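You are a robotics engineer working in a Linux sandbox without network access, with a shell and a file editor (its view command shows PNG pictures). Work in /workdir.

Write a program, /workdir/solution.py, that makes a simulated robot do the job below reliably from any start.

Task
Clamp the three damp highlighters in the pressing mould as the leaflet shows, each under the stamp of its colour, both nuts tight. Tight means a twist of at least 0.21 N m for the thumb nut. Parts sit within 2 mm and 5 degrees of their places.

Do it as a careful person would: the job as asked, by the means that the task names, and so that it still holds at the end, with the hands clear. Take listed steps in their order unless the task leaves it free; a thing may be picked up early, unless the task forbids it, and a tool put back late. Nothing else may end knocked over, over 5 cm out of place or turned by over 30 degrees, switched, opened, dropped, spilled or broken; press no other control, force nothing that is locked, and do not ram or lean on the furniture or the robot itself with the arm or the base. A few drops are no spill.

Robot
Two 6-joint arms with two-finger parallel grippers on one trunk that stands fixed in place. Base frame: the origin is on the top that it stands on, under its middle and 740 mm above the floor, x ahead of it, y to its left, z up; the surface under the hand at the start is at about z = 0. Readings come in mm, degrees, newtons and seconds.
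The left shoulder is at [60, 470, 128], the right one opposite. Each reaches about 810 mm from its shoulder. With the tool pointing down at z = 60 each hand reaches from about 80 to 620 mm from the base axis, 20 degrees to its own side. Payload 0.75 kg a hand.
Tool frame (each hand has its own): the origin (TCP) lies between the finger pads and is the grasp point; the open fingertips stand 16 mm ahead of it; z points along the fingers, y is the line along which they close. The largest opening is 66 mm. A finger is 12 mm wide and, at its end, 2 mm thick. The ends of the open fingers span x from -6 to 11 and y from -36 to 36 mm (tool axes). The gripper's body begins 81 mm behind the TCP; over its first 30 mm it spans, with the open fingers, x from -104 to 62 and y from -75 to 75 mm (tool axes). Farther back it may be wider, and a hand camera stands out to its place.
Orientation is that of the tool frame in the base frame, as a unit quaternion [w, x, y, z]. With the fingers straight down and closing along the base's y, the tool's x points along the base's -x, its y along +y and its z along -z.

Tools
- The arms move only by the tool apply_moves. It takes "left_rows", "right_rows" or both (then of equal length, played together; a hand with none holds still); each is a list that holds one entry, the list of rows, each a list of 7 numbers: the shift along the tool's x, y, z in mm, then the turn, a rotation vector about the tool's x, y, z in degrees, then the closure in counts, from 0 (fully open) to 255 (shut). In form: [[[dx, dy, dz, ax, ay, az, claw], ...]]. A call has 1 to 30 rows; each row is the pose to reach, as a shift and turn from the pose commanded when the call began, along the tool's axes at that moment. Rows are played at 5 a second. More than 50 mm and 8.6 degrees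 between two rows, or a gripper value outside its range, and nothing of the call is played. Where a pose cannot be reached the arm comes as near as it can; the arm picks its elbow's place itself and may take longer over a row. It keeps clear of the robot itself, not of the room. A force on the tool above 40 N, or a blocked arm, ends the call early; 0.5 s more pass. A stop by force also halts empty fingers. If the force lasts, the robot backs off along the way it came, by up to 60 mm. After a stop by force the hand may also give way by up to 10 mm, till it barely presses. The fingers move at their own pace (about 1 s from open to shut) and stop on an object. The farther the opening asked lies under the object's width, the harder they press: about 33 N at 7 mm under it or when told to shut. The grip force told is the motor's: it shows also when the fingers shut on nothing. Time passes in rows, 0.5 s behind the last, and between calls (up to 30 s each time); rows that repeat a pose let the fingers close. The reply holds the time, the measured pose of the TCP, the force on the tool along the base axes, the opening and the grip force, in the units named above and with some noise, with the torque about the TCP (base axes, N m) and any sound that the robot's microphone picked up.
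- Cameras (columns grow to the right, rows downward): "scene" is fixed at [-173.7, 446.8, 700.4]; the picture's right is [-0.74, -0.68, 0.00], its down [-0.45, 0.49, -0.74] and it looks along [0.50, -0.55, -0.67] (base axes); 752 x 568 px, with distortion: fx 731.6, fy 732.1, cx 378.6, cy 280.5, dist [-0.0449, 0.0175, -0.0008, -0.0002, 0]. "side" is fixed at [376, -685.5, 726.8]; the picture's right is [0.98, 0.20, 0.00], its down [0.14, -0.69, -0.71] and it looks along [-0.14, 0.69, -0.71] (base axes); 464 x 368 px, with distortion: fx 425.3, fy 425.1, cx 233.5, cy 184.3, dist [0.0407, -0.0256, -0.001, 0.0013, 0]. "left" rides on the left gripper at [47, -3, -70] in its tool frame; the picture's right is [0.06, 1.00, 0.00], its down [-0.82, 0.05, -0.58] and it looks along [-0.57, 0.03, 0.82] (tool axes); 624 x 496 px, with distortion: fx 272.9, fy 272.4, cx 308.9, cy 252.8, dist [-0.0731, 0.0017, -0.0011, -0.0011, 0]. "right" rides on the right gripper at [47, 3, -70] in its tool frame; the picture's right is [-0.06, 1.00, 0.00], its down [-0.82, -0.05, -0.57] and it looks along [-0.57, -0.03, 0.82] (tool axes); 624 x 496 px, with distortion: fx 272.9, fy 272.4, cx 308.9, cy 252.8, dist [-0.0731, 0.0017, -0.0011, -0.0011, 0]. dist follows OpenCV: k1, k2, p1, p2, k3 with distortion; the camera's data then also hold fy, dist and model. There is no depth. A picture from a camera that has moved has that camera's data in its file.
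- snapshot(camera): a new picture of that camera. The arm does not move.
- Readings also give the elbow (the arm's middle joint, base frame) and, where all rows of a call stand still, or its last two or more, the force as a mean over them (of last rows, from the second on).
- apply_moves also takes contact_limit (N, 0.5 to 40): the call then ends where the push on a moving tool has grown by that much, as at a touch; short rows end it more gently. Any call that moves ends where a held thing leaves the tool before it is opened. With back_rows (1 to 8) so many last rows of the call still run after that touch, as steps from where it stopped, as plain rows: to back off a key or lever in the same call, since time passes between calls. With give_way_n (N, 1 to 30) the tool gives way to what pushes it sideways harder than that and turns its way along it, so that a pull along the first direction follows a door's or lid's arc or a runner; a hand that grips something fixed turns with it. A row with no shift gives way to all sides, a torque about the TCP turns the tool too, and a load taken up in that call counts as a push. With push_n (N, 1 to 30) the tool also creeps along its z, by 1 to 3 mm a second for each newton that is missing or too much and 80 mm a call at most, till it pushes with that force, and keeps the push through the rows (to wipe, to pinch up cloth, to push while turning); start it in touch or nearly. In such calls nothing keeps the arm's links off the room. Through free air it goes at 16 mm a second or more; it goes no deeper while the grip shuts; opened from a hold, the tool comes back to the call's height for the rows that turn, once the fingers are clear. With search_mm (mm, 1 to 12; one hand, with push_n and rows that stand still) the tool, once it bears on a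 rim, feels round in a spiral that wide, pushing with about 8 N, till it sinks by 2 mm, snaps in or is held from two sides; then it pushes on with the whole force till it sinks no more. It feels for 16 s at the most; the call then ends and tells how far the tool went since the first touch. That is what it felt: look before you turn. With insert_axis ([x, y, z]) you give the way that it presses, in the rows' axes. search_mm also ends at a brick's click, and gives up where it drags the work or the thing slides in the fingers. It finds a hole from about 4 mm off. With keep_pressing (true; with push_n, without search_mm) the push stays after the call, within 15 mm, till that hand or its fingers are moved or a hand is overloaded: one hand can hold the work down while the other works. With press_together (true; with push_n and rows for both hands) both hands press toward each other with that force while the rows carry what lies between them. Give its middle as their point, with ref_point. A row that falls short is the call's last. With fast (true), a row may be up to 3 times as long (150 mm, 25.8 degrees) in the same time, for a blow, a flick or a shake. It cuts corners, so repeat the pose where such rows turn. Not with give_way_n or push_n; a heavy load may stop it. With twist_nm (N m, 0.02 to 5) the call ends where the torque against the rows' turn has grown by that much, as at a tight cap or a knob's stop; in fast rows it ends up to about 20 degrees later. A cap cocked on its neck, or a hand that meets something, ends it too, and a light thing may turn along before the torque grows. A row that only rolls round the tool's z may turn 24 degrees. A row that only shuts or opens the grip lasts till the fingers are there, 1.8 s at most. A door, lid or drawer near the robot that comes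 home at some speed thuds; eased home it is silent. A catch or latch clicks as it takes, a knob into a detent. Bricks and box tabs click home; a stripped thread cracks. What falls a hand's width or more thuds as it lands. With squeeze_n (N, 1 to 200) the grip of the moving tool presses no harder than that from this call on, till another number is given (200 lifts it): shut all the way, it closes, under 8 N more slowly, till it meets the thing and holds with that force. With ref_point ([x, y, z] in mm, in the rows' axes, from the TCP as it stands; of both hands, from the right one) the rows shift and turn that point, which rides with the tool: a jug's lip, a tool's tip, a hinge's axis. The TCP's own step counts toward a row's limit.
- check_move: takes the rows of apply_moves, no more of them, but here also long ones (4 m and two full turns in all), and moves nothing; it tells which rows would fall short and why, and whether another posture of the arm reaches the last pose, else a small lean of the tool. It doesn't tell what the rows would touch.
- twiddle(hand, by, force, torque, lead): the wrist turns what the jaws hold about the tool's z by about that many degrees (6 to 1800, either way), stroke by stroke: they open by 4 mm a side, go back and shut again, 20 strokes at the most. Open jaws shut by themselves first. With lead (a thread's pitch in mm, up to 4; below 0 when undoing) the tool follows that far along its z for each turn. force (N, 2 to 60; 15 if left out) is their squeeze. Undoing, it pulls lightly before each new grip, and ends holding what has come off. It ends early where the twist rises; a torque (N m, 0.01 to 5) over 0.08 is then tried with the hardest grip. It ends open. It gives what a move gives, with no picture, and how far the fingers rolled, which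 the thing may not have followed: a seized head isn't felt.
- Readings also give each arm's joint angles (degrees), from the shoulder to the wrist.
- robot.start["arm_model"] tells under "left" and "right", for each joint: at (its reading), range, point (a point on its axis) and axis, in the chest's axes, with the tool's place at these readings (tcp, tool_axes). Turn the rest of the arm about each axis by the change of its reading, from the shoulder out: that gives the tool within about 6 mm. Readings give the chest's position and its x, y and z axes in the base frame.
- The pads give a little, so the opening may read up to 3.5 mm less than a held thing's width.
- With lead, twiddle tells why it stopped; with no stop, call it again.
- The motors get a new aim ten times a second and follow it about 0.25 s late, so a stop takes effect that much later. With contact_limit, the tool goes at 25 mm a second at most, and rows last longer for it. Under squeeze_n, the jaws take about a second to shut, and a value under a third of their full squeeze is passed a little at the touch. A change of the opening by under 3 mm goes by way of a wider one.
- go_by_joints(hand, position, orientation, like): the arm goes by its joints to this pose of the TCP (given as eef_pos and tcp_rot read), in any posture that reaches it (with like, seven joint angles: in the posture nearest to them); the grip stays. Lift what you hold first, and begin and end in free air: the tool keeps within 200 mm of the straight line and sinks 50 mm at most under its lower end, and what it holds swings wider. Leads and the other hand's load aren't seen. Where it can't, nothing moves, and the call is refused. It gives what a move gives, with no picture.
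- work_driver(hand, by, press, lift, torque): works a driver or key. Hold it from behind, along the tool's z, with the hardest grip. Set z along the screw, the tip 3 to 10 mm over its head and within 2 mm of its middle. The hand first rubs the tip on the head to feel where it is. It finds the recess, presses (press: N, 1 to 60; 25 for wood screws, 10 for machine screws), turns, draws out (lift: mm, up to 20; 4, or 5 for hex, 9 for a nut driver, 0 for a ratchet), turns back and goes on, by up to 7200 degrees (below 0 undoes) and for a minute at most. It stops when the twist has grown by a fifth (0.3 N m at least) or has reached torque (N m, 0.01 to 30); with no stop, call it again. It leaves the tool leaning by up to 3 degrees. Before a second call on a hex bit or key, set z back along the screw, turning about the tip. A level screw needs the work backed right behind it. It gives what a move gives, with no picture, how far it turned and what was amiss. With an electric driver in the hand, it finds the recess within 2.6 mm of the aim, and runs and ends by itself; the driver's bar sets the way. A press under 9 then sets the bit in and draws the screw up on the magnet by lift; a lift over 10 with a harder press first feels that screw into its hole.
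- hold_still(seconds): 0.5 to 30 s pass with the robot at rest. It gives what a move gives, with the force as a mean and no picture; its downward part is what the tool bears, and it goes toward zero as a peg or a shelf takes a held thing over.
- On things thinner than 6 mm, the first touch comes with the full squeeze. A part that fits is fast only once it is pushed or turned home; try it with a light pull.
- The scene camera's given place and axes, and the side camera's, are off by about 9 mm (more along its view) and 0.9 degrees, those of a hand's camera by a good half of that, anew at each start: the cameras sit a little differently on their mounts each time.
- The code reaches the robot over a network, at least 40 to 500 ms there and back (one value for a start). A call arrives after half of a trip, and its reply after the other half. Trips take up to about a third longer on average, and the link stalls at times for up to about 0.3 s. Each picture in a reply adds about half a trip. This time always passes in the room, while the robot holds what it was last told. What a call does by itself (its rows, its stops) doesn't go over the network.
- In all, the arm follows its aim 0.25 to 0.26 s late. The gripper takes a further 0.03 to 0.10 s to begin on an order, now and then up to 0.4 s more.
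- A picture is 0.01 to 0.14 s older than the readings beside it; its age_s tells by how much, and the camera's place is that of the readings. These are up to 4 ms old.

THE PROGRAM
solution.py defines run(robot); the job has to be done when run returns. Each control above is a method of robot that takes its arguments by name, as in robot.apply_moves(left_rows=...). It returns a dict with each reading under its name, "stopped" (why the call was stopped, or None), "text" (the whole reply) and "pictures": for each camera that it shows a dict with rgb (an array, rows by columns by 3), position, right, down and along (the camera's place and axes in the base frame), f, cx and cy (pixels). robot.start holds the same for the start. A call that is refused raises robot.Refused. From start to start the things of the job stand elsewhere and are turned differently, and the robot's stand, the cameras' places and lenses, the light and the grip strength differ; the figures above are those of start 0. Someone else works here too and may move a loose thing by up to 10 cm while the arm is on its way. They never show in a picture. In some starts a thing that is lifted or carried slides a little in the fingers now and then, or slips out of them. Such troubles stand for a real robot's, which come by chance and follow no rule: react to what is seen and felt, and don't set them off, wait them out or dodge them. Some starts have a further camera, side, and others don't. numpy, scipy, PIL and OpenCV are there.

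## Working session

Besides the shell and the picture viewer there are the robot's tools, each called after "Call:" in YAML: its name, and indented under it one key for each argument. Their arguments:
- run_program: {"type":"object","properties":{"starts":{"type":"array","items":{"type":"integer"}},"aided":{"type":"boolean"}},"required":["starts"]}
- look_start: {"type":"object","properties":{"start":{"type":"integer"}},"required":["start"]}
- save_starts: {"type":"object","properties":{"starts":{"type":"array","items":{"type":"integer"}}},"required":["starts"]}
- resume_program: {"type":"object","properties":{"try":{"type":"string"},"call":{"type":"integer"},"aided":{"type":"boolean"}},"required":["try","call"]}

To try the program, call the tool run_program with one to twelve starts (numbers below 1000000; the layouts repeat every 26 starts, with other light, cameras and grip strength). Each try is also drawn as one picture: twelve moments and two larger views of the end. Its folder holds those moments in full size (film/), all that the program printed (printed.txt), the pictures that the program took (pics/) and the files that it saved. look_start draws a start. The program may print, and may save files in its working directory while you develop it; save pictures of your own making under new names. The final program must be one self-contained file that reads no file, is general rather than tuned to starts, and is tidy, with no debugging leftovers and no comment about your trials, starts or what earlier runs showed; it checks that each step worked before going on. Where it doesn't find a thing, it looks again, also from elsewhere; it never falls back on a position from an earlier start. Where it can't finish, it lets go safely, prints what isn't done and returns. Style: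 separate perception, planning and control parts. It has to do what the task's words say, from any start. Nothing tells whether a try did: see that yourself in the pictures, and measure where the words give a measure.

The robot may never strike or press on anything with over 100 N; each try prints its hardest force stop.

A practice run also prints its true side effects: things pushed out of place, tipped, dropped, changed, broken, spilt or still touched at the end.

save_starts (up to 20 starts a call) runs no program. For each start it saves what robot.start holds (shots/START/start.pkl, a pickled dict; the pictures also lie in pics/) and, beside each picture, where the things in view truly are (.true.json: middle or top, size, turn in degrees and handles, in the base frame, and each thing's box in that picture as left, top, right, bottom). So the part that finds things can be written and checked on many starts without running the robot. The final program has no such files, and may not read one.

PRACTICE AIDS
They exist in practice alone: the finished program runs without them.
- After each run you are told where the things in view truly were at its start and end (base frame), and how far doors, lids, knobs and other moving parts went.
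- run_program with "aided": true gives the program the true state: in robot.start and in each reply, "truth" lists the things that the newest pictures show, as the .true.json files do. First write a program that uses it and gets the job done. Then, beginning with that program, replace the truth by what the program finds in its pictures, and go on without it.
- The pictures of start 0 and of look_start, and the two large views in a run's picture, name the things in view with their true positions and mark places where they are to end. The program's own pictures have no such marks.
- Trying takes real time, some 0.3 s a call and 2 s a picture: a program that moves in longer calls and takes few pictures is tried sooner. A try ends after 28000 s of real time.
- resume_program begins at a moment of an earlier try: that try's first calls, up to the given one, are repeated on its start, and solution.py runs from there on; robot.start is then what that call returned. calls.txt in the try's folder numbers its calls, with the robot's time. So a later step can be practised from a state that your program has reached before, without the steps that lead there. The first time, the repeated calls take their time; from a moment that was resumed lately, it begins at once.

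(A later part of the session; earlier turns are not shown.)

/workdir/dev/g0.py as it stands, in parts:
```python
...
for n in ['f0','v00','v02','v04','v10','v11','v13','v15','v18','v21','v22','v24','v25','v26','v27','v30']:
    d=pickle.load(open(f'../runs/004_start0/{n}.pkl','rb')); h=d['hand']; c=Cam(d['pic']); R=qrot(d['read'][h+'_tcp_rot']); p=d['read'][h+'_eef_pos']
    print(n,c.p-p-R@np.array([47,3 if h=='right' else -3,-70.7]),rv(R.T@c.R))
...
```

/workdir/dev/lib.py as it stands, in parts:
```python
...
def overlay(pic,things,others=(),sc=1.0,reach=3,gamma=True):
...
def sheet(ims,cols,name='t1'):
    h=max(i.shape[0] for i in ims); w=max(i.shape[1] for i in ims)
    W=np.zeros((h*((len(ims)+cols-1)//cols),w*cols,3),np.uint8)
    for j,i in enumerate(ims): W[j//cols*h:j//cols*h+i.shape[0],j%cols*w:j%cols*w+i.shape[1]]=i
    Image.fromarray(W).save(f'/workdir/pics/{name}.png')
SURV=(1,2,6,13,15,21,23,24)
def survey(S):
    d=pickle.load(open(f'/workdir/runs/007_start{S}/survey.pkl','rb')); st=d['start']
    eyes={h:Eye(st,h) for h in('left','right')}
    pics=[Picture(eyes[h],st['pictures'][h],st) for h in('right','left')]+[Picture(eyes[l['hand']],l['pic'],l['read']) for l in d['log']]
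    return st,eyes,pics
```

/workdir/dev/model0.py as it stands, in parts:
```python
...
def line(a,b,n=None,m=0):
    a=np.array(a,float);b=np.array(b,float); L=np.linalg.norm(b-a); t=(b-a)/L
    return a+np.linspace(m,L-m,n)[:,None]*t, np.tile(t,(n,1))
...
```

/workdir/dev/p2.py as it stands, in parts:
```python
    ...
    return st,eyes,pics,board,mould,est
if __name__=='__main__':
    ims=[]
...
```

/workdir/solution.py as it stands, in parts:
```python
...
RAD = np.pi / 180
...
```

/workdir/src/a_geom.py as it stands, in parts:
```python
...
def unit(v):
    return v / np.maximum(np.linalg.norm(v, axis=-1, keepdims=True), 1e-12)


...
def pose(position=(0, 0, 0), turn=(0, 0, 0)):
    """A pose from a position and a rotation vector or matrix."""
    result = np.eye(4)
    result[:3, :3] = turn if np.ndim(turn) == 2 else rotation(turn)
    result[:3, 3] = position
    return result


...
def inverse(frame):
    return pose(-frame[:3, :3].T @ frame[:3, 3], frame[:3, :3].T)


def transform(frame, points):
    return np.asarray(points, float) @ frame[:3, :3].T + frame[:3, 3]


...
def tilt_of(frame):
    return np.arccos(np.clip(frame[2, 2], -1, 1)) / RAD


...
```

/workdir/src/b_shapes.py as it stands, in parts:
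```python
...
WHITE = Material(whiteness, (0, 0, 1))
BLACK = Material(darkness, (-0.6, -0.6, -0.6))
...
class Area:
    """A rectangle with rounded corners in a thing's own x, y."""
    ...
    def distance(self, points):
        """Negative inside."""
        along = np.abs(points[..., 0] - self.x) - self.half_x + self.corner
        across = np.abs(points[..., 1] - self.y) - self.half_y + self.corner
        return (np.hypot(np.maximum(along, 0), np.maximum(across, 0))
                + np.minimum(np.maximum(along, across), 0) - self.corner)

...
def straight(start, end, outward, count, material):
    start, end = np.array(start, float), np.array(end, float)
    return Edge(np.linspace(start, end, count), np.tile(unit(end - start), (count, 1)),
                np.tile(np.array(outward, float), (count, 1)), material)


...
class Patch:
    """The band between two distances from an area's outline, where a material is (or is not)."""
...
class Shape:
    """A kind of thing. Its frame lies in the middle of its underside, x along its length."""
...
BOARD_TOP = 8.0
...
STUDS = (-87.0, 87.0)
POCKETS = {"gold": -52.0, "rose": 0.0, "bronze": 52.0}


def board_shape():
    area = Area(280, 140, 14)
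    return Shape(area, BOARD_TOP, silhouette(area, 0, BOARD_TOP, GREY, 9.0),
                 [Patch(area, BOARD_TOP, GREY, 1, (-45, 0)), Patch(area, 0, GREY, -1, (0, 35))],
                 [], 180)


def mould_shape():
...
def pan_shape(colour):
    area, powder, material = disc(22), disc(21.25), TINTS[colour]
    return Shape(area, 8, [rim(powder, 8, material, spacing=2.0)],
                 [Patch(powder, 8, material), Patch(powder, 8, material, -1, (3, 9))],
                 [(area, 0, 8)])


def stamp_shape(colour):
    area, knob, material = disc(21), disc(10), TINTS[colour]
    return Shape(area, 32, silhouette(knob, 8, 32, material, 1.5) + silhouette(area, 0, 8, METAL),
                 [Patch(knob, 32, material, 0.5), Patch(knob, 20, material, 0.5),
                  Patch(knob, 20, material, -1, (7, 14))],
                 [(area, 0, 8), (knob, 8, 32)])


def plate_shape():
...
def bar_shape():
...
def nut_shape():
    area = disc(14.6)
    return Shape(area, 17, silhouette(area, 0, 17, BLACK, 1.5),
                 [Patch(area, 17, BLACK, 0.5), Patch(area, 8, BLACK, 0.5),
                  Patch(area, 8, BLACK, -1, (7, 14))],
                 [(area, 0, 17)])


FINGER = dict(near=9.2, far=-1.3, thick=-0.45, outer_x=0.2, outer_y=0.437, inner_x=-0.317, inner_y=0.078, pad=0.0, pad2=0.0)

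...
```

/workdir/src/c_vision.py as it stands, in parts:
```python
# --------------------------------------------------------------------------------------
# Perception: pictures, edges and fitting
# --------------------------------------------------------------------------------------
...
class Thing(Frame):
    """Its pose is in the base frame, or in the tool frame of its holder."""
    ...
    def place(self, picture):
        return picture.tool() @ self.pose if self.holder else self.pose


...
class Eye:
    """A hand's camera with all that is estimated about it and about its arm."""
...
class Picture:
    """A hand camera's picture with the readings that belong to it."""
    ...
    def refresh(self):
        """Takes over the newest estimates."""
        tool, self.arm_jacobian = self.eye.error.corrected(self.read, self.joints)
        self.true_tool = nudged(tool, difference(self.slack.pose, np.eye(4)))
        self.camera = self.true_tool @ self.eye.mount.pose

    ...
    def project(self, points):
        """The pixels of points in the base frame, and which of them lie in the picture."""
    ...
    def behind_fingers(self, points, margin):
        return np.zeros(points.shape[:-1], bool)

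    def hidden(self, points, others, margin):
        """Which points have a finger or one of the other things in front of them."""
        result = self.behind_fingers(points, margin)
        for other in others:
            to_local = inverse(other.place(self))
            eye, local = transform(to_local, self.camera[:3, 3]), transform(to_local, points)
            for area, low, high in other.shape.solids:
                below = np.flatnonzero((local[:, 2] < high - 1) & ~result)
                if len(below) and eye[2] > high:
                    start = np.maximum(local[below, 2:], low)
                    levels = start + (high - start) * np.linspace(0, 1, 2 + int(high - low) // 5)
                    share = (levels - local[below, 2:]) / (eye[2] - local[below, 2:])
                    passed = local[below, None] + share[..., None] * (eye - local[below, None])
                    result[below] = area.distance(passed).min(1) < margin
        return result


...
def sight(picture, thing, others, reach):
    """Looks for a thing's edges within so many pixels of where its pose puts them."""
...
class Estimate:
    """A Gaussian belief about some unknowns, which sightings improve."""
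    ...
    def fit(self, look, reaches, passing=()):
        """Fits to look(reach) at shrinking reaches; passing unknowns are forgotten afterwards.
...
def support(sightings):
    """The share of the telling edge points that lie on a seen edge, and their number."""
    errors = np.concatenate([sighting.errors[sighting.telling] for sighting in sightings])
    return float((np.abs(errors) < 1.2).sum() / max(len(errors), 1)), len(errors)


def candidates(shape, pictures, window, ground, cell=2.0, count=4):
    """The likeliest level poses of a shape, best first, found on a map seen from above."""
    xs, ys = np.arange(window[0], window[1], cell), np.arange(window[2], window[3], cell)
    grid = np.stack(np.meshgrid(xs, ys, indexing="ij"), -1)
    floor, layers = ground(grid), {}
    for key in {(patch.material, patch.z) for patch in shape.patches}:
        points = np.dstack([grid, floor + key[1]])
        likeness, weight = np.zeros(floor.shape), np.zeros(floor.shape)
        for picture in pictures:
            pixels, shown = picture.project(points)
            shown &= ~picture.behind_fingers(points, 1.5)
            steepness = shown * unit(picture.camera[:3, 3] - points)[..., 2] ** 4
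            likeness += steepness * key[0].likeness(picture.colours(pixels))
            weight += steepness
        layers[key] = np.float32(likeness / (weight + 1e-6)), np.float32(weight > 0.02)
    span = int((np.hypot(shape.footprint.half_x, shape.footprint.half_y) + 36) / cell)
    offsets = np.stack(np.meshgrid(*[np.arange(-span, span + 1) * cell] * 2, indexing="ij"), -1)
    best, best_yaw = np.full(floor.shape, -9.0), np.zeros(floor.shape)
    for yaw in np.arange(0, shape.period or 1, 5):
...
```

```bash
cd /workdir && python3 - <<'EOF'
s=open('src/b_shapes.py').read()
i=s.index('FINGER = dict')
s=s[:i]+'''def leaflet_shape():
    """It leans back from its front edge, which is its x axis."""
    def at(x, z):
        return x, LEAFLET_LEAN * z, z

    edges = [straight(at(-200, 2), at(200, 2), (0, -1, 0), 50, WHITE)]
    edges += [straight(at(x, 8), at(x, 150), (x / 210, 0, 0), 20, WHITE) for x in (-210, 210)]
    patches = [Patch(Area(210, 8, 0, 0, -12), 0, WHITE, -0.5, (-1e3, 0))]
    for z in (12, 60):
        patches += [Patch(Area(210, 6, 0, 0, at(0, z)[1]), z, WHITE, 0.5, (-1e3, 0))]
        patches += [Patch(Area(15, 6, 0, x, at(0, z)[1]), z, WHITE, -0.12, (-1e3, 0))
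                    for x in (-228, 228)]
    solids = [(Area(210, 100 - at(0, z)[1] / 2, 0, 0, 100 + at(0, z)[1] / 2), z, z + 14)
              for z in range(0, 265, 14)]
    return Shape(Area(210, 5), 265, edges, patches, solids, 360)


FINGERTIP = np.array([4.0, 0.0, 16.0])
FINGER_HULL = np.array([(9.4, -0.3, 16), (-1, -0.3, 16), (25, 4, -40), (25, 27, -40),
                        (27, 45, -58), (-29, 6, -70), (-29, 60, -70)])


def finger_shape(side):
    """The outer, inner and end edge of a finger in the tool's axes, with its pad at y = 0."""
    lines = [((9.80, 0.60, 14), (15.83, 13.74, -16), (1, 0, 1), 24),
             ((-1.93, 0.01, 13), (-15.58, 3.46, -29), (0, -1, 0), 24),
             ((7.40, -0.19, 16), (1.05, -0.23, 16), (0, -1, 0), 8)]
    edges = [straight(*np.array(line[:3]) * (1, side, 1), line[3], BLACK) for line in lines]
    return Shape(Area(6, 1), 0, edges, [], [])
'''
s=s.replace('POCKETS = {"gold": -52.0, "rose": 0.0, "bronze": 52.0}\n','POCKETS = {"gold": -52.0, "rose": 0.0, "bronze": 52.0}\nLEAFLET_LEAN = np.tan(27 * RAD)\n')
open('src/b_shapes.py','w').write(s)
s=open('src/c_vision.py').read()
s=s.replace('''        return np.zeros(points.shape[:-1], bool)
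''','''        """Which points lie within so many pixels of a finger's outline, or inside it."""
        def flat(local):
            return local[..., :2] / np.maximum(local[..., 2:], 1e-3) * self.focal

        seen, result = flat(transform(inverse(self.camera), points)), False
        for side in (-1, 1):
            corners = FINGER_HULL * (1, side, 1) + (0, side * self.opening / 2, 0)
            corners = flat(transform(inverse(self.eye.mount.pose), corners))
            hull = cv2.convexHull(np.float32(corners))[:, 0]
            normals = unit(np.roll(hull, -1, 0) - hull)[:, ::-1] * (1, -1)
            result = result | (seen @ normals.T < (hull * normals).sum(1) + margin).all(-1)
        return result
''')
s=s.replace("result = self.behind_fingers(points, margin)","result = self.behind_fingers(points, 3.0)")
s=s.replace("shown &= ~picture.behind_fingers(points, 1.5)","shown &= ~picture.behind_fingers(points, 3.0)")
open('src/c_vision.py','w').write(s)
EOF
cat > src/d_scene.py <<'EOF'

# --------------------------------------------------------------------------------------
# Perception: the scene
# --------------------------------------------------------------------------------------

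HANDS = ("left", "right")
WORKSPACE = (20, 600, -500, 400)
FIRM = 0.01


class Scene:
    """Where the things are, and how the arms and their cameras err."""

    def __init__(self, start):
        self.eyes = {hand: Eye(start, hand) for hand in HANDS}
        self.board = Thing("board", board_shape())
        self.mould = Thing("mould base", mould_shape())
        self.leaflet = Thing("leaflet", leaflet_shape())
        self.pans = {colour: Thing(colour + " pan", pan_shape(colour)) for colour in POCKETS}
        self.plate = Thing("guide plate", plate_shape())
        self.stamps = {colour: Thing(colour + " stamp", stamp_shape(colour)) for colour in POCKETS}
        self.bar = Thing("clamp bar", bar_shape())
        self.nuts = [Thing(name, nut_shape()) for name in ("first nut", "second nut")]
        self.parts = [*self.pans.values(), self.plate, *self.stamps.values(), self.bar, *self.nuts]
        self.board.spread = np.array([30, 30, FIRM, FIRM, FIRM, 5])
        self.mould.spread = np.array([10, 10, 0.3, 0.05, 0.05, 3])
        self.estimate = Estimate([self.board, self.mould] + [
            item for eye in self.eyes.values() for item in (eye.error, eye.mount)])

    def known(self, hand=None):
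        """The things whose place is known, with what this hand holds."""
        return [thing for thing in [self.mould, self.leaflet] + self.parts
                if thing.pose is not None and thing.holder in (None, hand)]

    def ground(self, points):
        """The height of the table or board under points."""
        if self.board.pose is None:
            return np.zeros(points.shape[:-1])
        local = (points[..., :2] - self.board.pose[:2, 3]) @ self.board.pose[:2, :2]
        return BOARD_TOP * (self.board.shape.footprint.distance(local) < 0)

    def sightings(self, pictures, things, reach, fingers=False):
        result = []
        for picture in pictures:
            picture.refresh()
            for thing in things + (picture.fingers if fingers and picture.opening > 60 else []):
                others = [other for other in self.known(picture.eye.hand) if other is not thing]
                result.append(sight(picture, thing, others, reach))
        return result

    def fit_landmarks(self, pictures, things, reaches, fingers=False):
        return self.estimate.fit(lambda reach: self.sightings(pictures, things, reach, fingers),
                                 reaches, [picture.slack for picture in pictures])

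    def calibrate(self, pictures):
        """Finds board and mould in some overviews, and with them each arm's errors."""
        prior = self.estimate.covariance
        self.board.pose = self.mould.pose = np.eye(4)
        self.fit_landmarks(pictures, [], (40, 25, 15, 8, 4), fingers=True)
        self.board.pose = None
        self.board.pose = candidates(self.board.shape, pictures, WORKSPACE, self.ground, 8)[0][1]
        self.fit_landmarks(pictures, [self.board], (40, 25, 14, 8, 4))
        self.mould.pose = candidates(self.mould.shape, pictures, self.window(self.board, 200),
                                     self.ground, 3)[0][1]
        self.estimate.covariance = prior
        self.fit_landmarks(pictures, [self.board, self.mould], (10, 6, 4, 3, 2), fingers=True)
        return support(self.sightings(pictures, [self.mould], 2))[0] > 0.7

    def register(self, picture):
        self.fit_landmarks([picture], [self.board, self.mould], (8, 4, 2.5, 2))

    @staticmethod
    def window(thing, radius):
        x, y = thing.pose[:2, 3]
        return x - radius, x + radius, y - radius, y + radius

    def refine(self, thing, pictures, spread, error):
        """Fits one thing that is at most about so far off; returns the support for the result."""
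        pixels = max(error * picture.focal[0] / distance(picture.camera, thing.place(picture))
                     for picture in pictures)
        reaches = [reach for reach in (pixels, 0.7 * pixels, 0.4 * pixels) if reach > 4.5]
        thing.spread = np.array(spread, float)
        Estimate([thing]).fit(lambda reach: self.sightings(pictures, [thing], reach),
                              reaches + [4.5, 3, 2, 2])
        return support(self.sightings(pictures, [thing], 2))

    def find(self, thing, pictures, window):
        """Searches a window for a thing that may lie anywhere in it."""
        results = []
        for score, frame in candidates(thing.shape, pictures, window, self.ground,
                                       2 if thing.shape.period == 0 else 4):
            thing.pose = frame
            share, count = self.refine(thing, pictures, (8, 8, 5, 8, 8, 5), 9)
            results.append((score, share, count, thing.pose))
        return results
EOF
cat > dev/p4.py <<'EOF'
from lib import *
def truth(S):
    T={}
    for f in glob.glob(f'/workdir/shots/{S}/pics/*.true.json'):
        d=json.load(open(f)); d=d if isinstance(d,list) else d.get('things',d)
        for t in d: T[t['name']+str(t['centre'])]=t
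    return list(T.values())
def centre(t): return transform(t.pose,(0,0,t.shape.height/2))
def nearest(T,t,c):
    nm=t.name.replace('first ','').replace('second ','')
    L=[x for x in T if nm in x['name']]
    return min(L,key=lambda x:np.linalg.norm(np.array(x['centre'])-c)) if L else None
def scene_of(S):
    d=pickle.load(open(f'/workdir/runs/007_start{S}/survey.pkl','rb')); st=d['start']
    sc=Scene(st); pics=[Picture(sc.eyes[h],st['pictures'][h],st) for h in('right','left')]+[Picture(sc.eyes[l['hand']],l['pic'],l['read']) for l in d['log']]
    return sc,pics
if __name__=='__main__':
  ims=[]
  for S in SURV:
    sc,pics=scene_of(S); T=truth(S); t0=time.time()
    ok=sc.calibrate(pics[:6]); print('==',S,ok,sc.mould.pose[:3,3],round(time.time()-t0,1))
    for t in [sc.leaflet]+sc.parts[:-1]:
        t0=time.time(); R=sc.find(t,pics[:6],WORKSPACE); out=''
        for score,share,count,P in R:
            t.pose=P; x=nearest(T,t,centre(t)); e=np.linalg.norm(centre(t)-x['centre']) if x else -1
            out+=f' | {score:.2f} {share:.2f} {count:3d} e{e:5.1f}'+(f" t{tilt_of(P):2.0f}/{x['tilt']:2d}" if x and e<15 else '       ')
        t.pose=R[0][3]
        print(f'{t.name:13s}',out,round(time.time()-t0,1))
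    ims+=[overlay(p,sc.known(),sc.known(),.8) for p in pics[2:6]]
  sheet(ims[:16],4)
EOF
cd dev; python3 p4.py
```

```text
== 1 True [344.42 -12.05   7.89] 3.9
leaflet        | 0.43 0.65 139 e 81.7        | 0.38 0.45 153 e106.5        | 0.36 0.47 150 e112.6        | 0.36 0.50 133 e 88.0        3.2
gold pan       | 0.90 1.00 254 e  2.1 t 1/ 0 | 0.32 0.22 362 e195.3        | 0.22 0.03  37 e446.2        | 0.20 0.00  31 e214.6        2.0
rose pan       | 0.97 1.00 246 e  1.5 t 1/ 0 | 0.56 0.25 155 e515.8        | 0.29 0.00 126 e185.0        | 0.22 0.08  39 e489.1        2.0
bronze pan     | 0.95 1.00 265 e  1.9 t 0/ 0 | 0.30 0.73  22 e504.8        | 0.22 0.05  44 e459.9        | 0.20 0.00  31 e273.6        1.8
guide plate    | 0.75 1.00 345 e  2.7 t 1/ 0 | 0.51 0.63 357 e 49.8        | 0.49 0.68 315 e 54.9        | 0.31 0.53 194 e 52.1        2.1
gold stamp     | 0.92 0.83 231 e  1.9 t 1/ 0 | 0.59 0.25  76 e199.0        | 0.38 0.28 144 e 65.9        | 0.34 0.00  10 e421.8        3.1
rose stamp     | 0.94 0.96  84 e  3.4 t 2/ 0 | 0.56 0.23 112 e317.3        | 0.56 0.46  74 e498.8        | 0.43 0.27  83 e503.7        2.9
bronze stamp   | 0.62 0.36  87 e482.4        | 0.48 0.25  20 e  4.3 t 6/15 | 0.34 0.00  10 e109.7        | 0.31 0.00  32 e 74.4        2.5
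clamp bar      | 1.04 1.00 218 e  2.5 t 2/ 0 | 0.67 0.78 207 e 21.9        | 0.66 0.68 238 e 32.7        | 0.55 0.68 194 e 51.3        2.0
first nut      | 0.74 0.65 267 e  3.1 t12/ 0 | 0.52 0.28  61 e576.9        | 0.45 0.26  61 e216.3        | 0.44 0.28  61 e245.1        2.5
== 2 True [342.68 -60.47   7.78] 3.5
leaflet        | 0.56 0.99 133 e 93.3        | 0.47 0.34 131 e131.8        | 0.46 0.62 118 e100.1        | 0.43 0.26 120 e152.4        3.3
gold pan       | 0.89 1.00 156 e  1.4 t 0/ 0 | 0.38 0.14 132 e300.2        | 0.26 0.00  46 e395.1        | 0.21 0.00  24 e444.5        1.8
rose pan       | 0.94 1.00 280 e  1.0 t 0/ 0 | 0.62 0.28 114 e494.4        | 0.26 0.00  46 e415.6        | 0.25 0.00 105 e182.6        2.0
bronze pan     | 0.92 1.00 297 e  0.6 t 0/ 0 | 0.32 0.20 132 e379.2        | 0.26 0.00  46 e397.5        | 0.21 0.00  24 e448.1        1.7
guide plate    | 0.97 1.00 243 e  2.8 t 0/ 0 | 0.64 0.63 243 e 50.6        | 0.61 0.63 248 e 53.7        | 0.37 0.51 218 e102.9        2.6
gold stamp     | 0.96 1.00  84 e  3.4 t 1/ 0 | 0.60 0.57  44 e296.8        | 0.30 0.24  45 e335.3        | 0.30 0.21 109 e146.2        2.7
rose stamp     | 0.87 0.89  84 e  5.6 t11/14 | 0.54 0.49  83 e480.3        | 0.53 0.34  93 e301.7        | 0.37 0.26  78 e481.8        2.9
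bronze stamp   | 0.91 1.00  84 e  4.6 t 0/ 0 | 0.58 0.36  89 e363.7        | 0.32 0.24  87 e374.8        | 0.30 0.12  32 e287.6        2.9
clamp bar      | 1.09 0.78 655 e  3.2 t 0/ 0 | 0.73 0.64 662 e 17.1        | 0.70 0.63 645 e 16.3        | 0.57 0.50 666 e 55.3        3.3
first nut      | 0.89 1.00  61 e  6.4 t 4/ 0 | 0.52 0.79 122 e  3.8 t21/ 0 | 0.47 0.26  61 e495.0        | 0.44 0.26  61 e109.8        2.2
== 6 True [297.8  -13.12   7.81] 4.0
leaflet        | 0.56 1.00 199 e 88.9        | 0.50 0.68 211 e 96.8        | 0.47 0.27 128 e 24.5        | 0.46 0.64 221 e112.4        3.3
gold pan       | 0.94 1.00 267 e  4.9 t 1/ 0 | 0.38 0.29 144 e525.1        | 0.20 0.00  22 e511.1        | 0.15 0.00 132 e174.4        2.0
rose pan       | 0.98 1.00 175 e  4.4 t 2/ 0 | 0.48 0.27 280 e397.2        | 0.28 0.00 124 e187.4        | 0.20 0.00  22 e568.6        2.2
bronze pan     | 0.94 1.00 264 e  4.6 t 0/ 0 | 0.34 0.09 114 e268.3        | 0.20 0.00  22 e534.7        | 0.14 0.00  16 e251.0        1.9
guide plate    | 0.93 1.00 630 e  4.6 t 1/ 0 | 0.61 0.57 650 e 48.7        | 0.59 0.59 601 e 55.9        | 0.36 0.47 659 e101.3        2.8
gold stamp     | 0.97 1.00 100 e  3.6 t 2/ 0 | 0.61 0.33  90 e503.6        | 0.30 0.28 144 e358.6        | 0.25 0.00  31 e758.2        3.3
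rose stamp     | 0.96 0.94 160 e  4.2 t 1/ 0 | 0.60 0.00  43 e386.7        | 0.51 0.22  46 e379.9        | 0.51 0.28 152 e202.0        3.5
bronze stamp   | 0.90 0.82  84 e  3.2 t 1/ 0 | 0.60 0.38  89 e260.8        | 0.33 0.24  88 e276.0        | 0.25 0.00  31 e566.7        2.9
clamp bar      | 0.82 0.87 206 e  1.8 t 5/ 4 | 0.78 0.50 307 e 32.9        | 0.57 0.40 347 e 61.1        | 0.50 0.72 172 e 15.7        2.8
first nut      | 0.86 0.58 238 e  5.2 t 5/ 0 | 0.75 1.00  61 e  3.7 t10/ 0 | 0.56 0.28  61 e622.9        | 0.52 0.20  61 e263.9        2.5
== 13 True [291.04 -11.93   7.96] 4.5
leaflet        | 0.58 0.37 120 e 25.3        | 0.56 1.00 178 e 95.5        | 0.51 0.18 117 e 35.5        | 0.49 0.32  94 e 37.4        2.9
gold pan       | 0.93 1.00 154 e  4.1 t 0/ 0 | 0.35 0.25 293 e403.2        | 0.24 0.00   0 e204.2        | 0.22 0.00  25 e518.4        1.9
rose pan       | 0.96 1.00 223 e  3.3 t 1/ 0 | 0.42 0.32 111 e345.7        | 0.28 0.00 143 e183.7        | 0.24 0.00   0 e324.1        2.2
bronze pan     | 0.94 1.00 264 e  3.6 t 0/ 0 | 0.24 0.00   0 e258.8        | 0.22 0.00  25 e531.9        | 0.22 0.00  20 e238.1        1.7
guide plate    | 0.90 1.00 125 e  4.5 t 1/ 0 | 0.62 0.45 208 e 55.2        | 0.57 0.83  47 e 49.1        | 0.37 0.00   0 e 47.5        1.8
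gold stamp     | 0.96 0.92 178 e  5.7 t 0/ 0 | 0.60 0.33  69 e384.5        | 0.35 0.23 148 e275.1        | 0.33 0.00   2 e398.4        2.8
rose stamp     | 0.98 0.89  62 e  5.5 t11/12 | 0.57 0.28 101 e334.4        | 0.54 0.27 152 e189.1        | 0.51 0.18  51 e340.6        3.0
bronze stamp   | 0.61 0.31 111 e429.5        | 0.29 0.00   0 e422.7        | 0.27 0.00  29 e270.0        | 0.26 0.00   5 e322.0        2.6
clamp bar      | 1.10 0.98 188 e  4.4 t 8/21 | 0.70 0.73 181 e 24.9        | 0.70 0.69 205 e 31.3        | 0.56 0.63 169 e 52.2        2.1
first nut      | 1.00 0.82 122 e  7.5 t15/ 0 | 0.76 0.60  50 e  5.9 t 4/ 0 | 0.58 0.26  61 e714.0        | 0.51 0.23  61 e252.6        2.6
== 15 True [345.68 -63.86   7.81] 4.5
leaflet        | 0.52 0.99 166 e 88.9        | 0.49 0.23 203 e134.4        | 0.43 0.21 192 e145.1        | 0.40 0.18 187 e139.3        3.3
gold pan       | 0.93 1.00 247 e  4.1 t 1/ 0 | 0.53 0.31 182 e493.7        | 0.22 0.00  27 e455.3        | 0.18 0.00  38 e239.3        1.8
rose pan       | 0.97 1.00 306 e  3.3 t 0/ 0 | 0.50 0.39 166 e364.4        | 0.28 0.00 126 e187.4        | 0.22 0.00  27 e493.8        2.1
bronze pan     | 0.95 1.00 264 e  3.7 t 0/ 0 | 0.22 0.00  27 e468.1        | 0.20 0.13 124 e311.1        | 0.18 0.00  38 e282.9        1.8
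guide plate    | 0.95 1.00 480 e  4.2 t 0/ 0 | 0.63 0.60 461 e 48.2        | 0.62 0.64 523 e 56.5        | 0.37 0.41 417 e100.6        2.3
gold stamp     | 0.91 0.88 126 e  5.5 t 9/18 | 0.60 0.51  80 e479.6        | 0.31 0.26 191 e337.9        | 0.30 0.00  26 e157.5        2.9
rose stamp     | 0.98 0.98 100 e  4.2 t 1/ 0 | 0.55 0.23 149 e345.0        | 0.52 0.28 171 e167.8        | 0.38 0.21 100 e346.5        3.2
bronze stamp   | 0.59 0.40  87 e293.8        | 0.36 0.96  71 e  2.5 t 1/ 0 | 0.30 0.28  86 e306.0        | 0.30 0.00  26 e365.6        2.8
clamp bar      | 1.10 0.86 498 e  3.3 t 4/ 0 | 0.72 0.66 502 e 18.8        | 0.70 0.66 474 e 29.9        | 0.53 0.57 516 e 42.7        3.1
first nut      | 0.97 0.84 122 e  7.8 t20/ 0 | 0.96 0.80 122 e  4.2 t 9/ 0 | 0.54 0.33  49 e188.4        | 0.52 0.15  61 e636.4        2.5
== 21 True [292.1  -61.68   7.72] 3.6
leaflet        | 0.48 1.00 168 e 94.8        | 0.45 0.57 216 e114.8        | 0.42 0.31 119 e 36.6        | 0.42 0.54 197 e120.7        3.2
gold pan       | 0.92 1.00 264 e  2.8 t 1/ 0 | 0.44 0.29  66 e547.8        | 0.22 0.00  34 e177.8        | 0.19 0.11  27 e465.3        1.9
rose pan       | 0.92 1.00 262 e  2.2 t 1/ 0 | 0.66 0.27 132 e569.9        | 0.27 0.00 138 e184.1        | 0.22 0.00  34 e290.0        1.9
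bronze pan     | 0.91 1.00 297 e  2.4 t 0/ 0 | 0.32 0.31 279 e341.5        | 0.22 0.00  34 e226.8        | 0.19 0.17  29 e480.9        2.0
guide plate    | 0.95 1.00 251 e  2.6 t 6/ 5 | 0.64 0.62 201 e 53.2        | 0.62 0.63 296 e 50.8        | 0.36 0.38 336 e103.0        1.7
gold stamp     | 1.00 1.00  42 e  5.9 t 2/ 0 | 0.58 0.37  87 e523.6        | 0.34 0.21 139 e371.4        | 0.29 0.00  34 e685.4        2.8
rose stamp     | 0.89 1.00  84 e  5.4 t 2/ 0 | 0.54 0.55  64 e555.0        | 0.51 0.23 129 e377.7        | 0.46 0.33  61 e565.7        3.0
bronze stamp   | 0.94 0.79 168 e  4.0 t 1/ 0 | 0.59 0.32  88 e328.1        | 0.29 0.00  29 e469.4        | 0.29 0.00  30 e 94.8        3.0
clamp bar      | 1.10 0.85 266 e  3.1 t11/ 0 | 0.69 0.54 272 e 26.3        | 0.69 0.75 256 e 20.9        | 0.56 0.63 225 e 58.5        2.3
first nut      | 1.00 0.80 122 e  6.9 t16/ 0 | 0.96 0.68 263 e  3.0 t16/ 0 | 0.58 0.28  61 e592.5        | 0.56 0.28  61 e175.9        2.4
== 23 True [347.05 -11.89   7.95] 2.9
leaflet        | 0.61 1.00 137 e 89.3        | 0.53 0.27 163 e136.6        | 0.52 0.25 156 e135.1        | 0.45 0.70 138 e 98.3        3.1
gold pan       | 0.91 1.00 172 e  4.4 t 1/ 0 | 0.28 0.23 396 e248.7        | 0.24 0.00  18 e434.1        | 0.21 0.00  29 e161.3        2.1
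rose pan       | 0.98 1.00 226 e  3.8 t 1/ 0 | 0.57 0.58  57 e507.8        | 0.30 0.00 121 e185.4        | 0.24 0.00  18 e465.4        1.9
bronze pan     | 0.95 1.00 265 e  3.9 t 0/ 0 | 0.24 0.00  18 e442.9        | 0.21 0.00  29 e196.2        | 0.19 0.00  33 e272.4        1.7
guide plate    | 0.98 1.00 369 e  3.5 t 0/ 0 | 0.64 0.59 381 e 55.0        | 0.63 0.62 364 e 49.7        | 0.37 0.38 379 e107.4        2.7
gold stamp     | 0.78 0.87 252 e  2.4 t 1/ 0 | 0.60 0.32  47 e247.0        | 0.39 0.18 110 e 73.1        | 0.29 0.00  16 e423.8        3.1
rose stamp     | 0.69 0.90  60 e  6.5 t 9/18 | 0.57 0.29  72 e473.0        | 0.56 0.23 168 e311.8        | 0.42 0.28  67 e486.6        2.9
bronze stamp   | 0.63 0.17  87 e160.7        | 0.31 0.45 105 e  2.1 t 7/19 | 0.29 0.00  16 e391.7        | 0.28 0.00  30 e299.7        2.8
clamp bar      | 1.09 0.80 276 e  2.8 t10/ 0 | 0.70 0.62 255 e 27.0        | 0.69 0.55 278 e 26.9        | 0.56 0.57 241 e 52.5        2.5
first nut      | 1.00 0.90  90 e  6.1 t22/ 0 | 0.68 0.79 212 e  3.0 t 8/ 0 | 0.45 0.26  61 e320.4        | 0.44 0.28  61 e482.0        2.4
== 24 False [305.81   6.64   8.08] 3.0
leaflet        | 0.50 0.97 204 e 91.3        | 0.45 0.33 138 e 34.0        | 0.42 0.24 247 e119.6        | 0.40 0.20 242 e157.6        3.2
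gold pan       | 0.92 1.00 226 e  5.3 t 1/ 0 | 0.29 0.92 101 e377.8        | 0.22 0.38  47 e444.2        | 0.21 0.00  29 e186.9        1.9
rose pan       | 0.99 1.00 112 e  5.1 t 3/ 0 | 0.51 0.25 198 e492.1        | 0.26 0.12 193 e184.4        | 0.22 0.37  49 e497.5        2.0
bronze pan     | 0.98 1.00 148 e  5.1 t 1/ 0 | 0.36 0.30 232 e358.1        | 0.22 0.35  51 e464.4        | 0.21 0.00  29 e236.8        1.9
guide plate    | 0.94 0.99 560 e  5.0 t 0/ 0 | 0.62 0.58 546 e 51.2        | 0.61 0.59 582 e 54.0        | 0.36 0.46 491 e103.9        2.4
gold stamp     | 0.89 0.92  61 e  4.9 t 1/ 0 | 0.61 0.36  59 e384.7        | 0.39 0.42  81 e373.0        | 0.30 0.18 203 e212.7        2.8
rose stamp     | 0.98 0.90 126 e  3.6 t 2/ 0 | 0.58 0.52  31 e491.3        | 0.55 0.27 181 e303.4        | 0.52 0.46  24 e481.5        2.9
bronze stamp   | 0.92 0.80 152 e  5.6 t 5/ 0 | 0.62 0.47  47 e363.2        | 0.29 0.00  19 e478.6        | 0.26 0.40  53 e 73.1        2.7
clamp bar      | 1.04 0.88 248 e  5.7 t22/ 0 | 0.76 0.70 244 e 29.9        | 0.69 0.67 235 e 23.8        | 0.60 0.61 221 e 59.8        2.6
first nut      | 0.99 0.88 122 e  3.0 t17/ 0 | 0.86 0.60 187 e  3.6 t 8/ 0 | 0.54 0.28  61 e635.7        | 0.50 0.16  61 e269.6        2.2
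```

View /workdir/pics/t1.png

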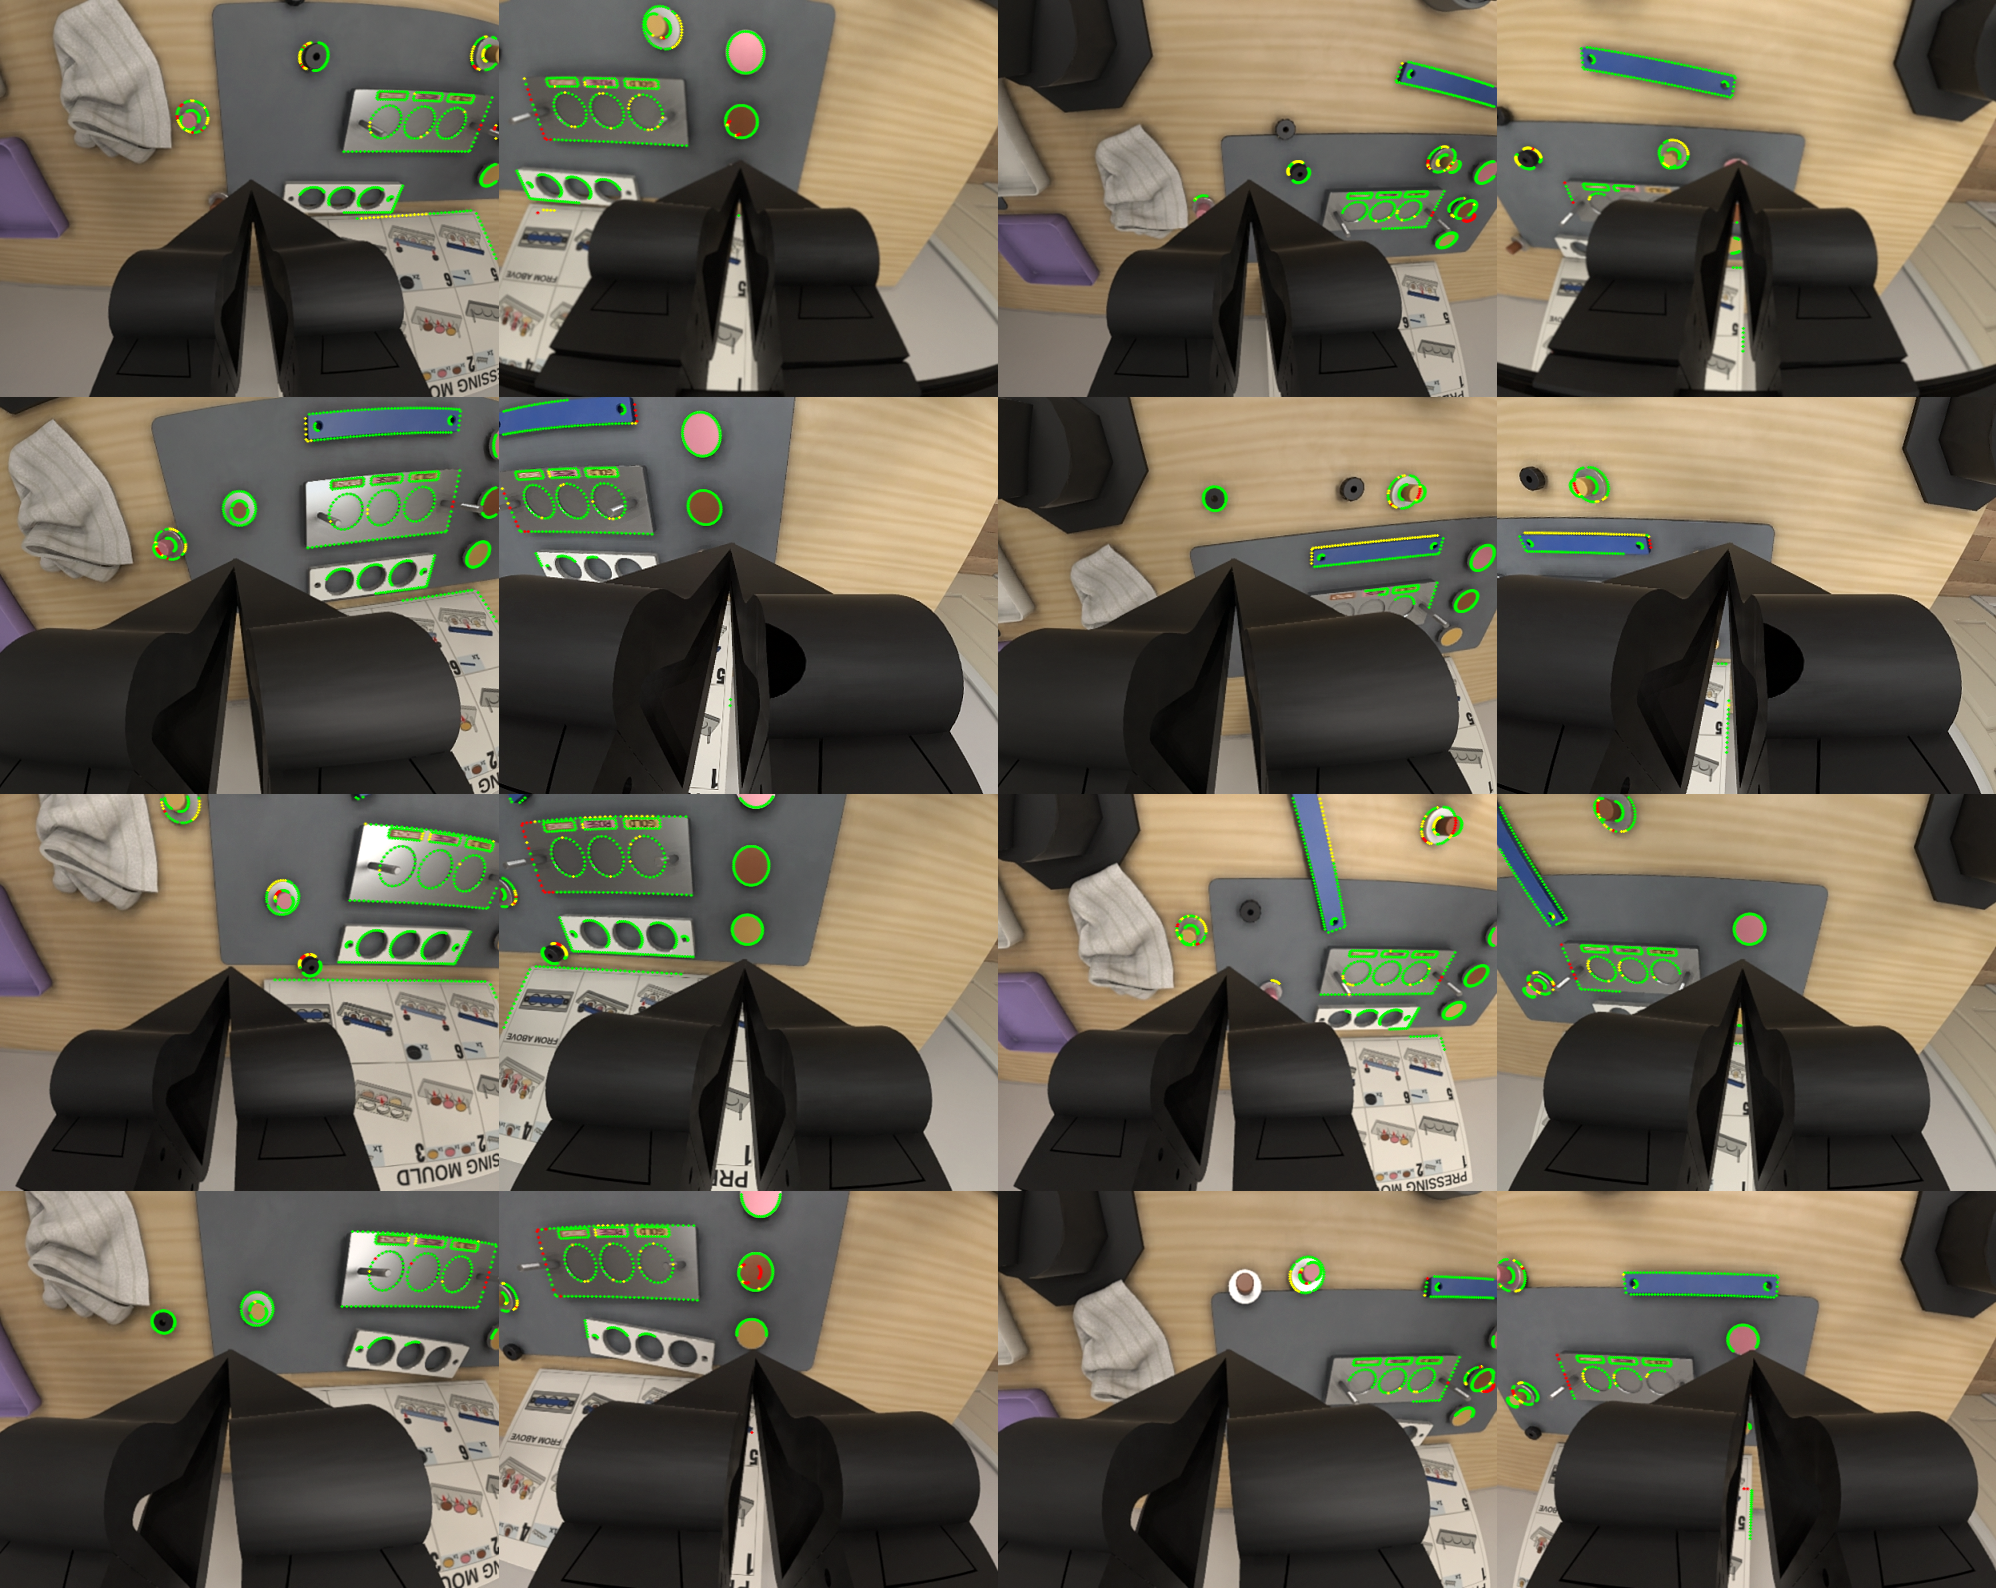

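```bash
cd /workdir/dev && cat > p5.py <<'EOF'
from p4 import *
ims=[]
def crop(pic,c,half=34,n=330):
    pic.refresh(); u=pic.project(np.array([c],float))[0][0]; s=272.9/np.linalg.norm(pic.camera[:3,3]-c)*half
    M=np.array([[2*s/n,0,u[0]-s],[0,2*s/n,u[1]-s]])
    im=cv2.warpAffine(pic.rgb,M,(n,n),flags=cv2.INTER_CUBIC|cv2.WARP_INVERSE_MAP)
    return (255*np.clip(im/pic.grey*95/255,0,1)**.7).astype(np.uint8)
for S in SURV:
    sc,pics=scene_of(S); T=truth(S)
    sc.calibrate(pics[:6]); sc.fit_landmarks(pics[6:],[sc.board,sc.mould],(16,10,6,4,3,2))
    for t in T:
        if 'nut' in t['name']:
            c=np.array(t['centre'],float); L=[]
            for p in pics:
                p.refresh()
                if p.project(c[None])[1][0] and not p.behind_fingers(c[None],10)[0]: L.append((np.linalg.norm(p.camera[:3,3]-c),p))
            L.sort(key=lambda x:x[0])
            if L[0][0]<230:
                im=crop(L[0][1],c); cv2.putText(im,f"{S} t{t['tilt']}",(4,16),0,.5,(255,255,0)); ims.append(im)
for n in('v18','v19','v20'):
    d=pickle.load(open(f'../runs/004_start0/{n}.pkl','rb')); ims.append((255*(cv2.resize(d['pic']['rgb'][60:280,200:420],(330,330),interpolation=cv2.INTER_CUBIC)/255.)**.6).astype(np.uint8))
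sheet(ims,5)
EOF
python3 p5.py
```

```text
(no output)
```

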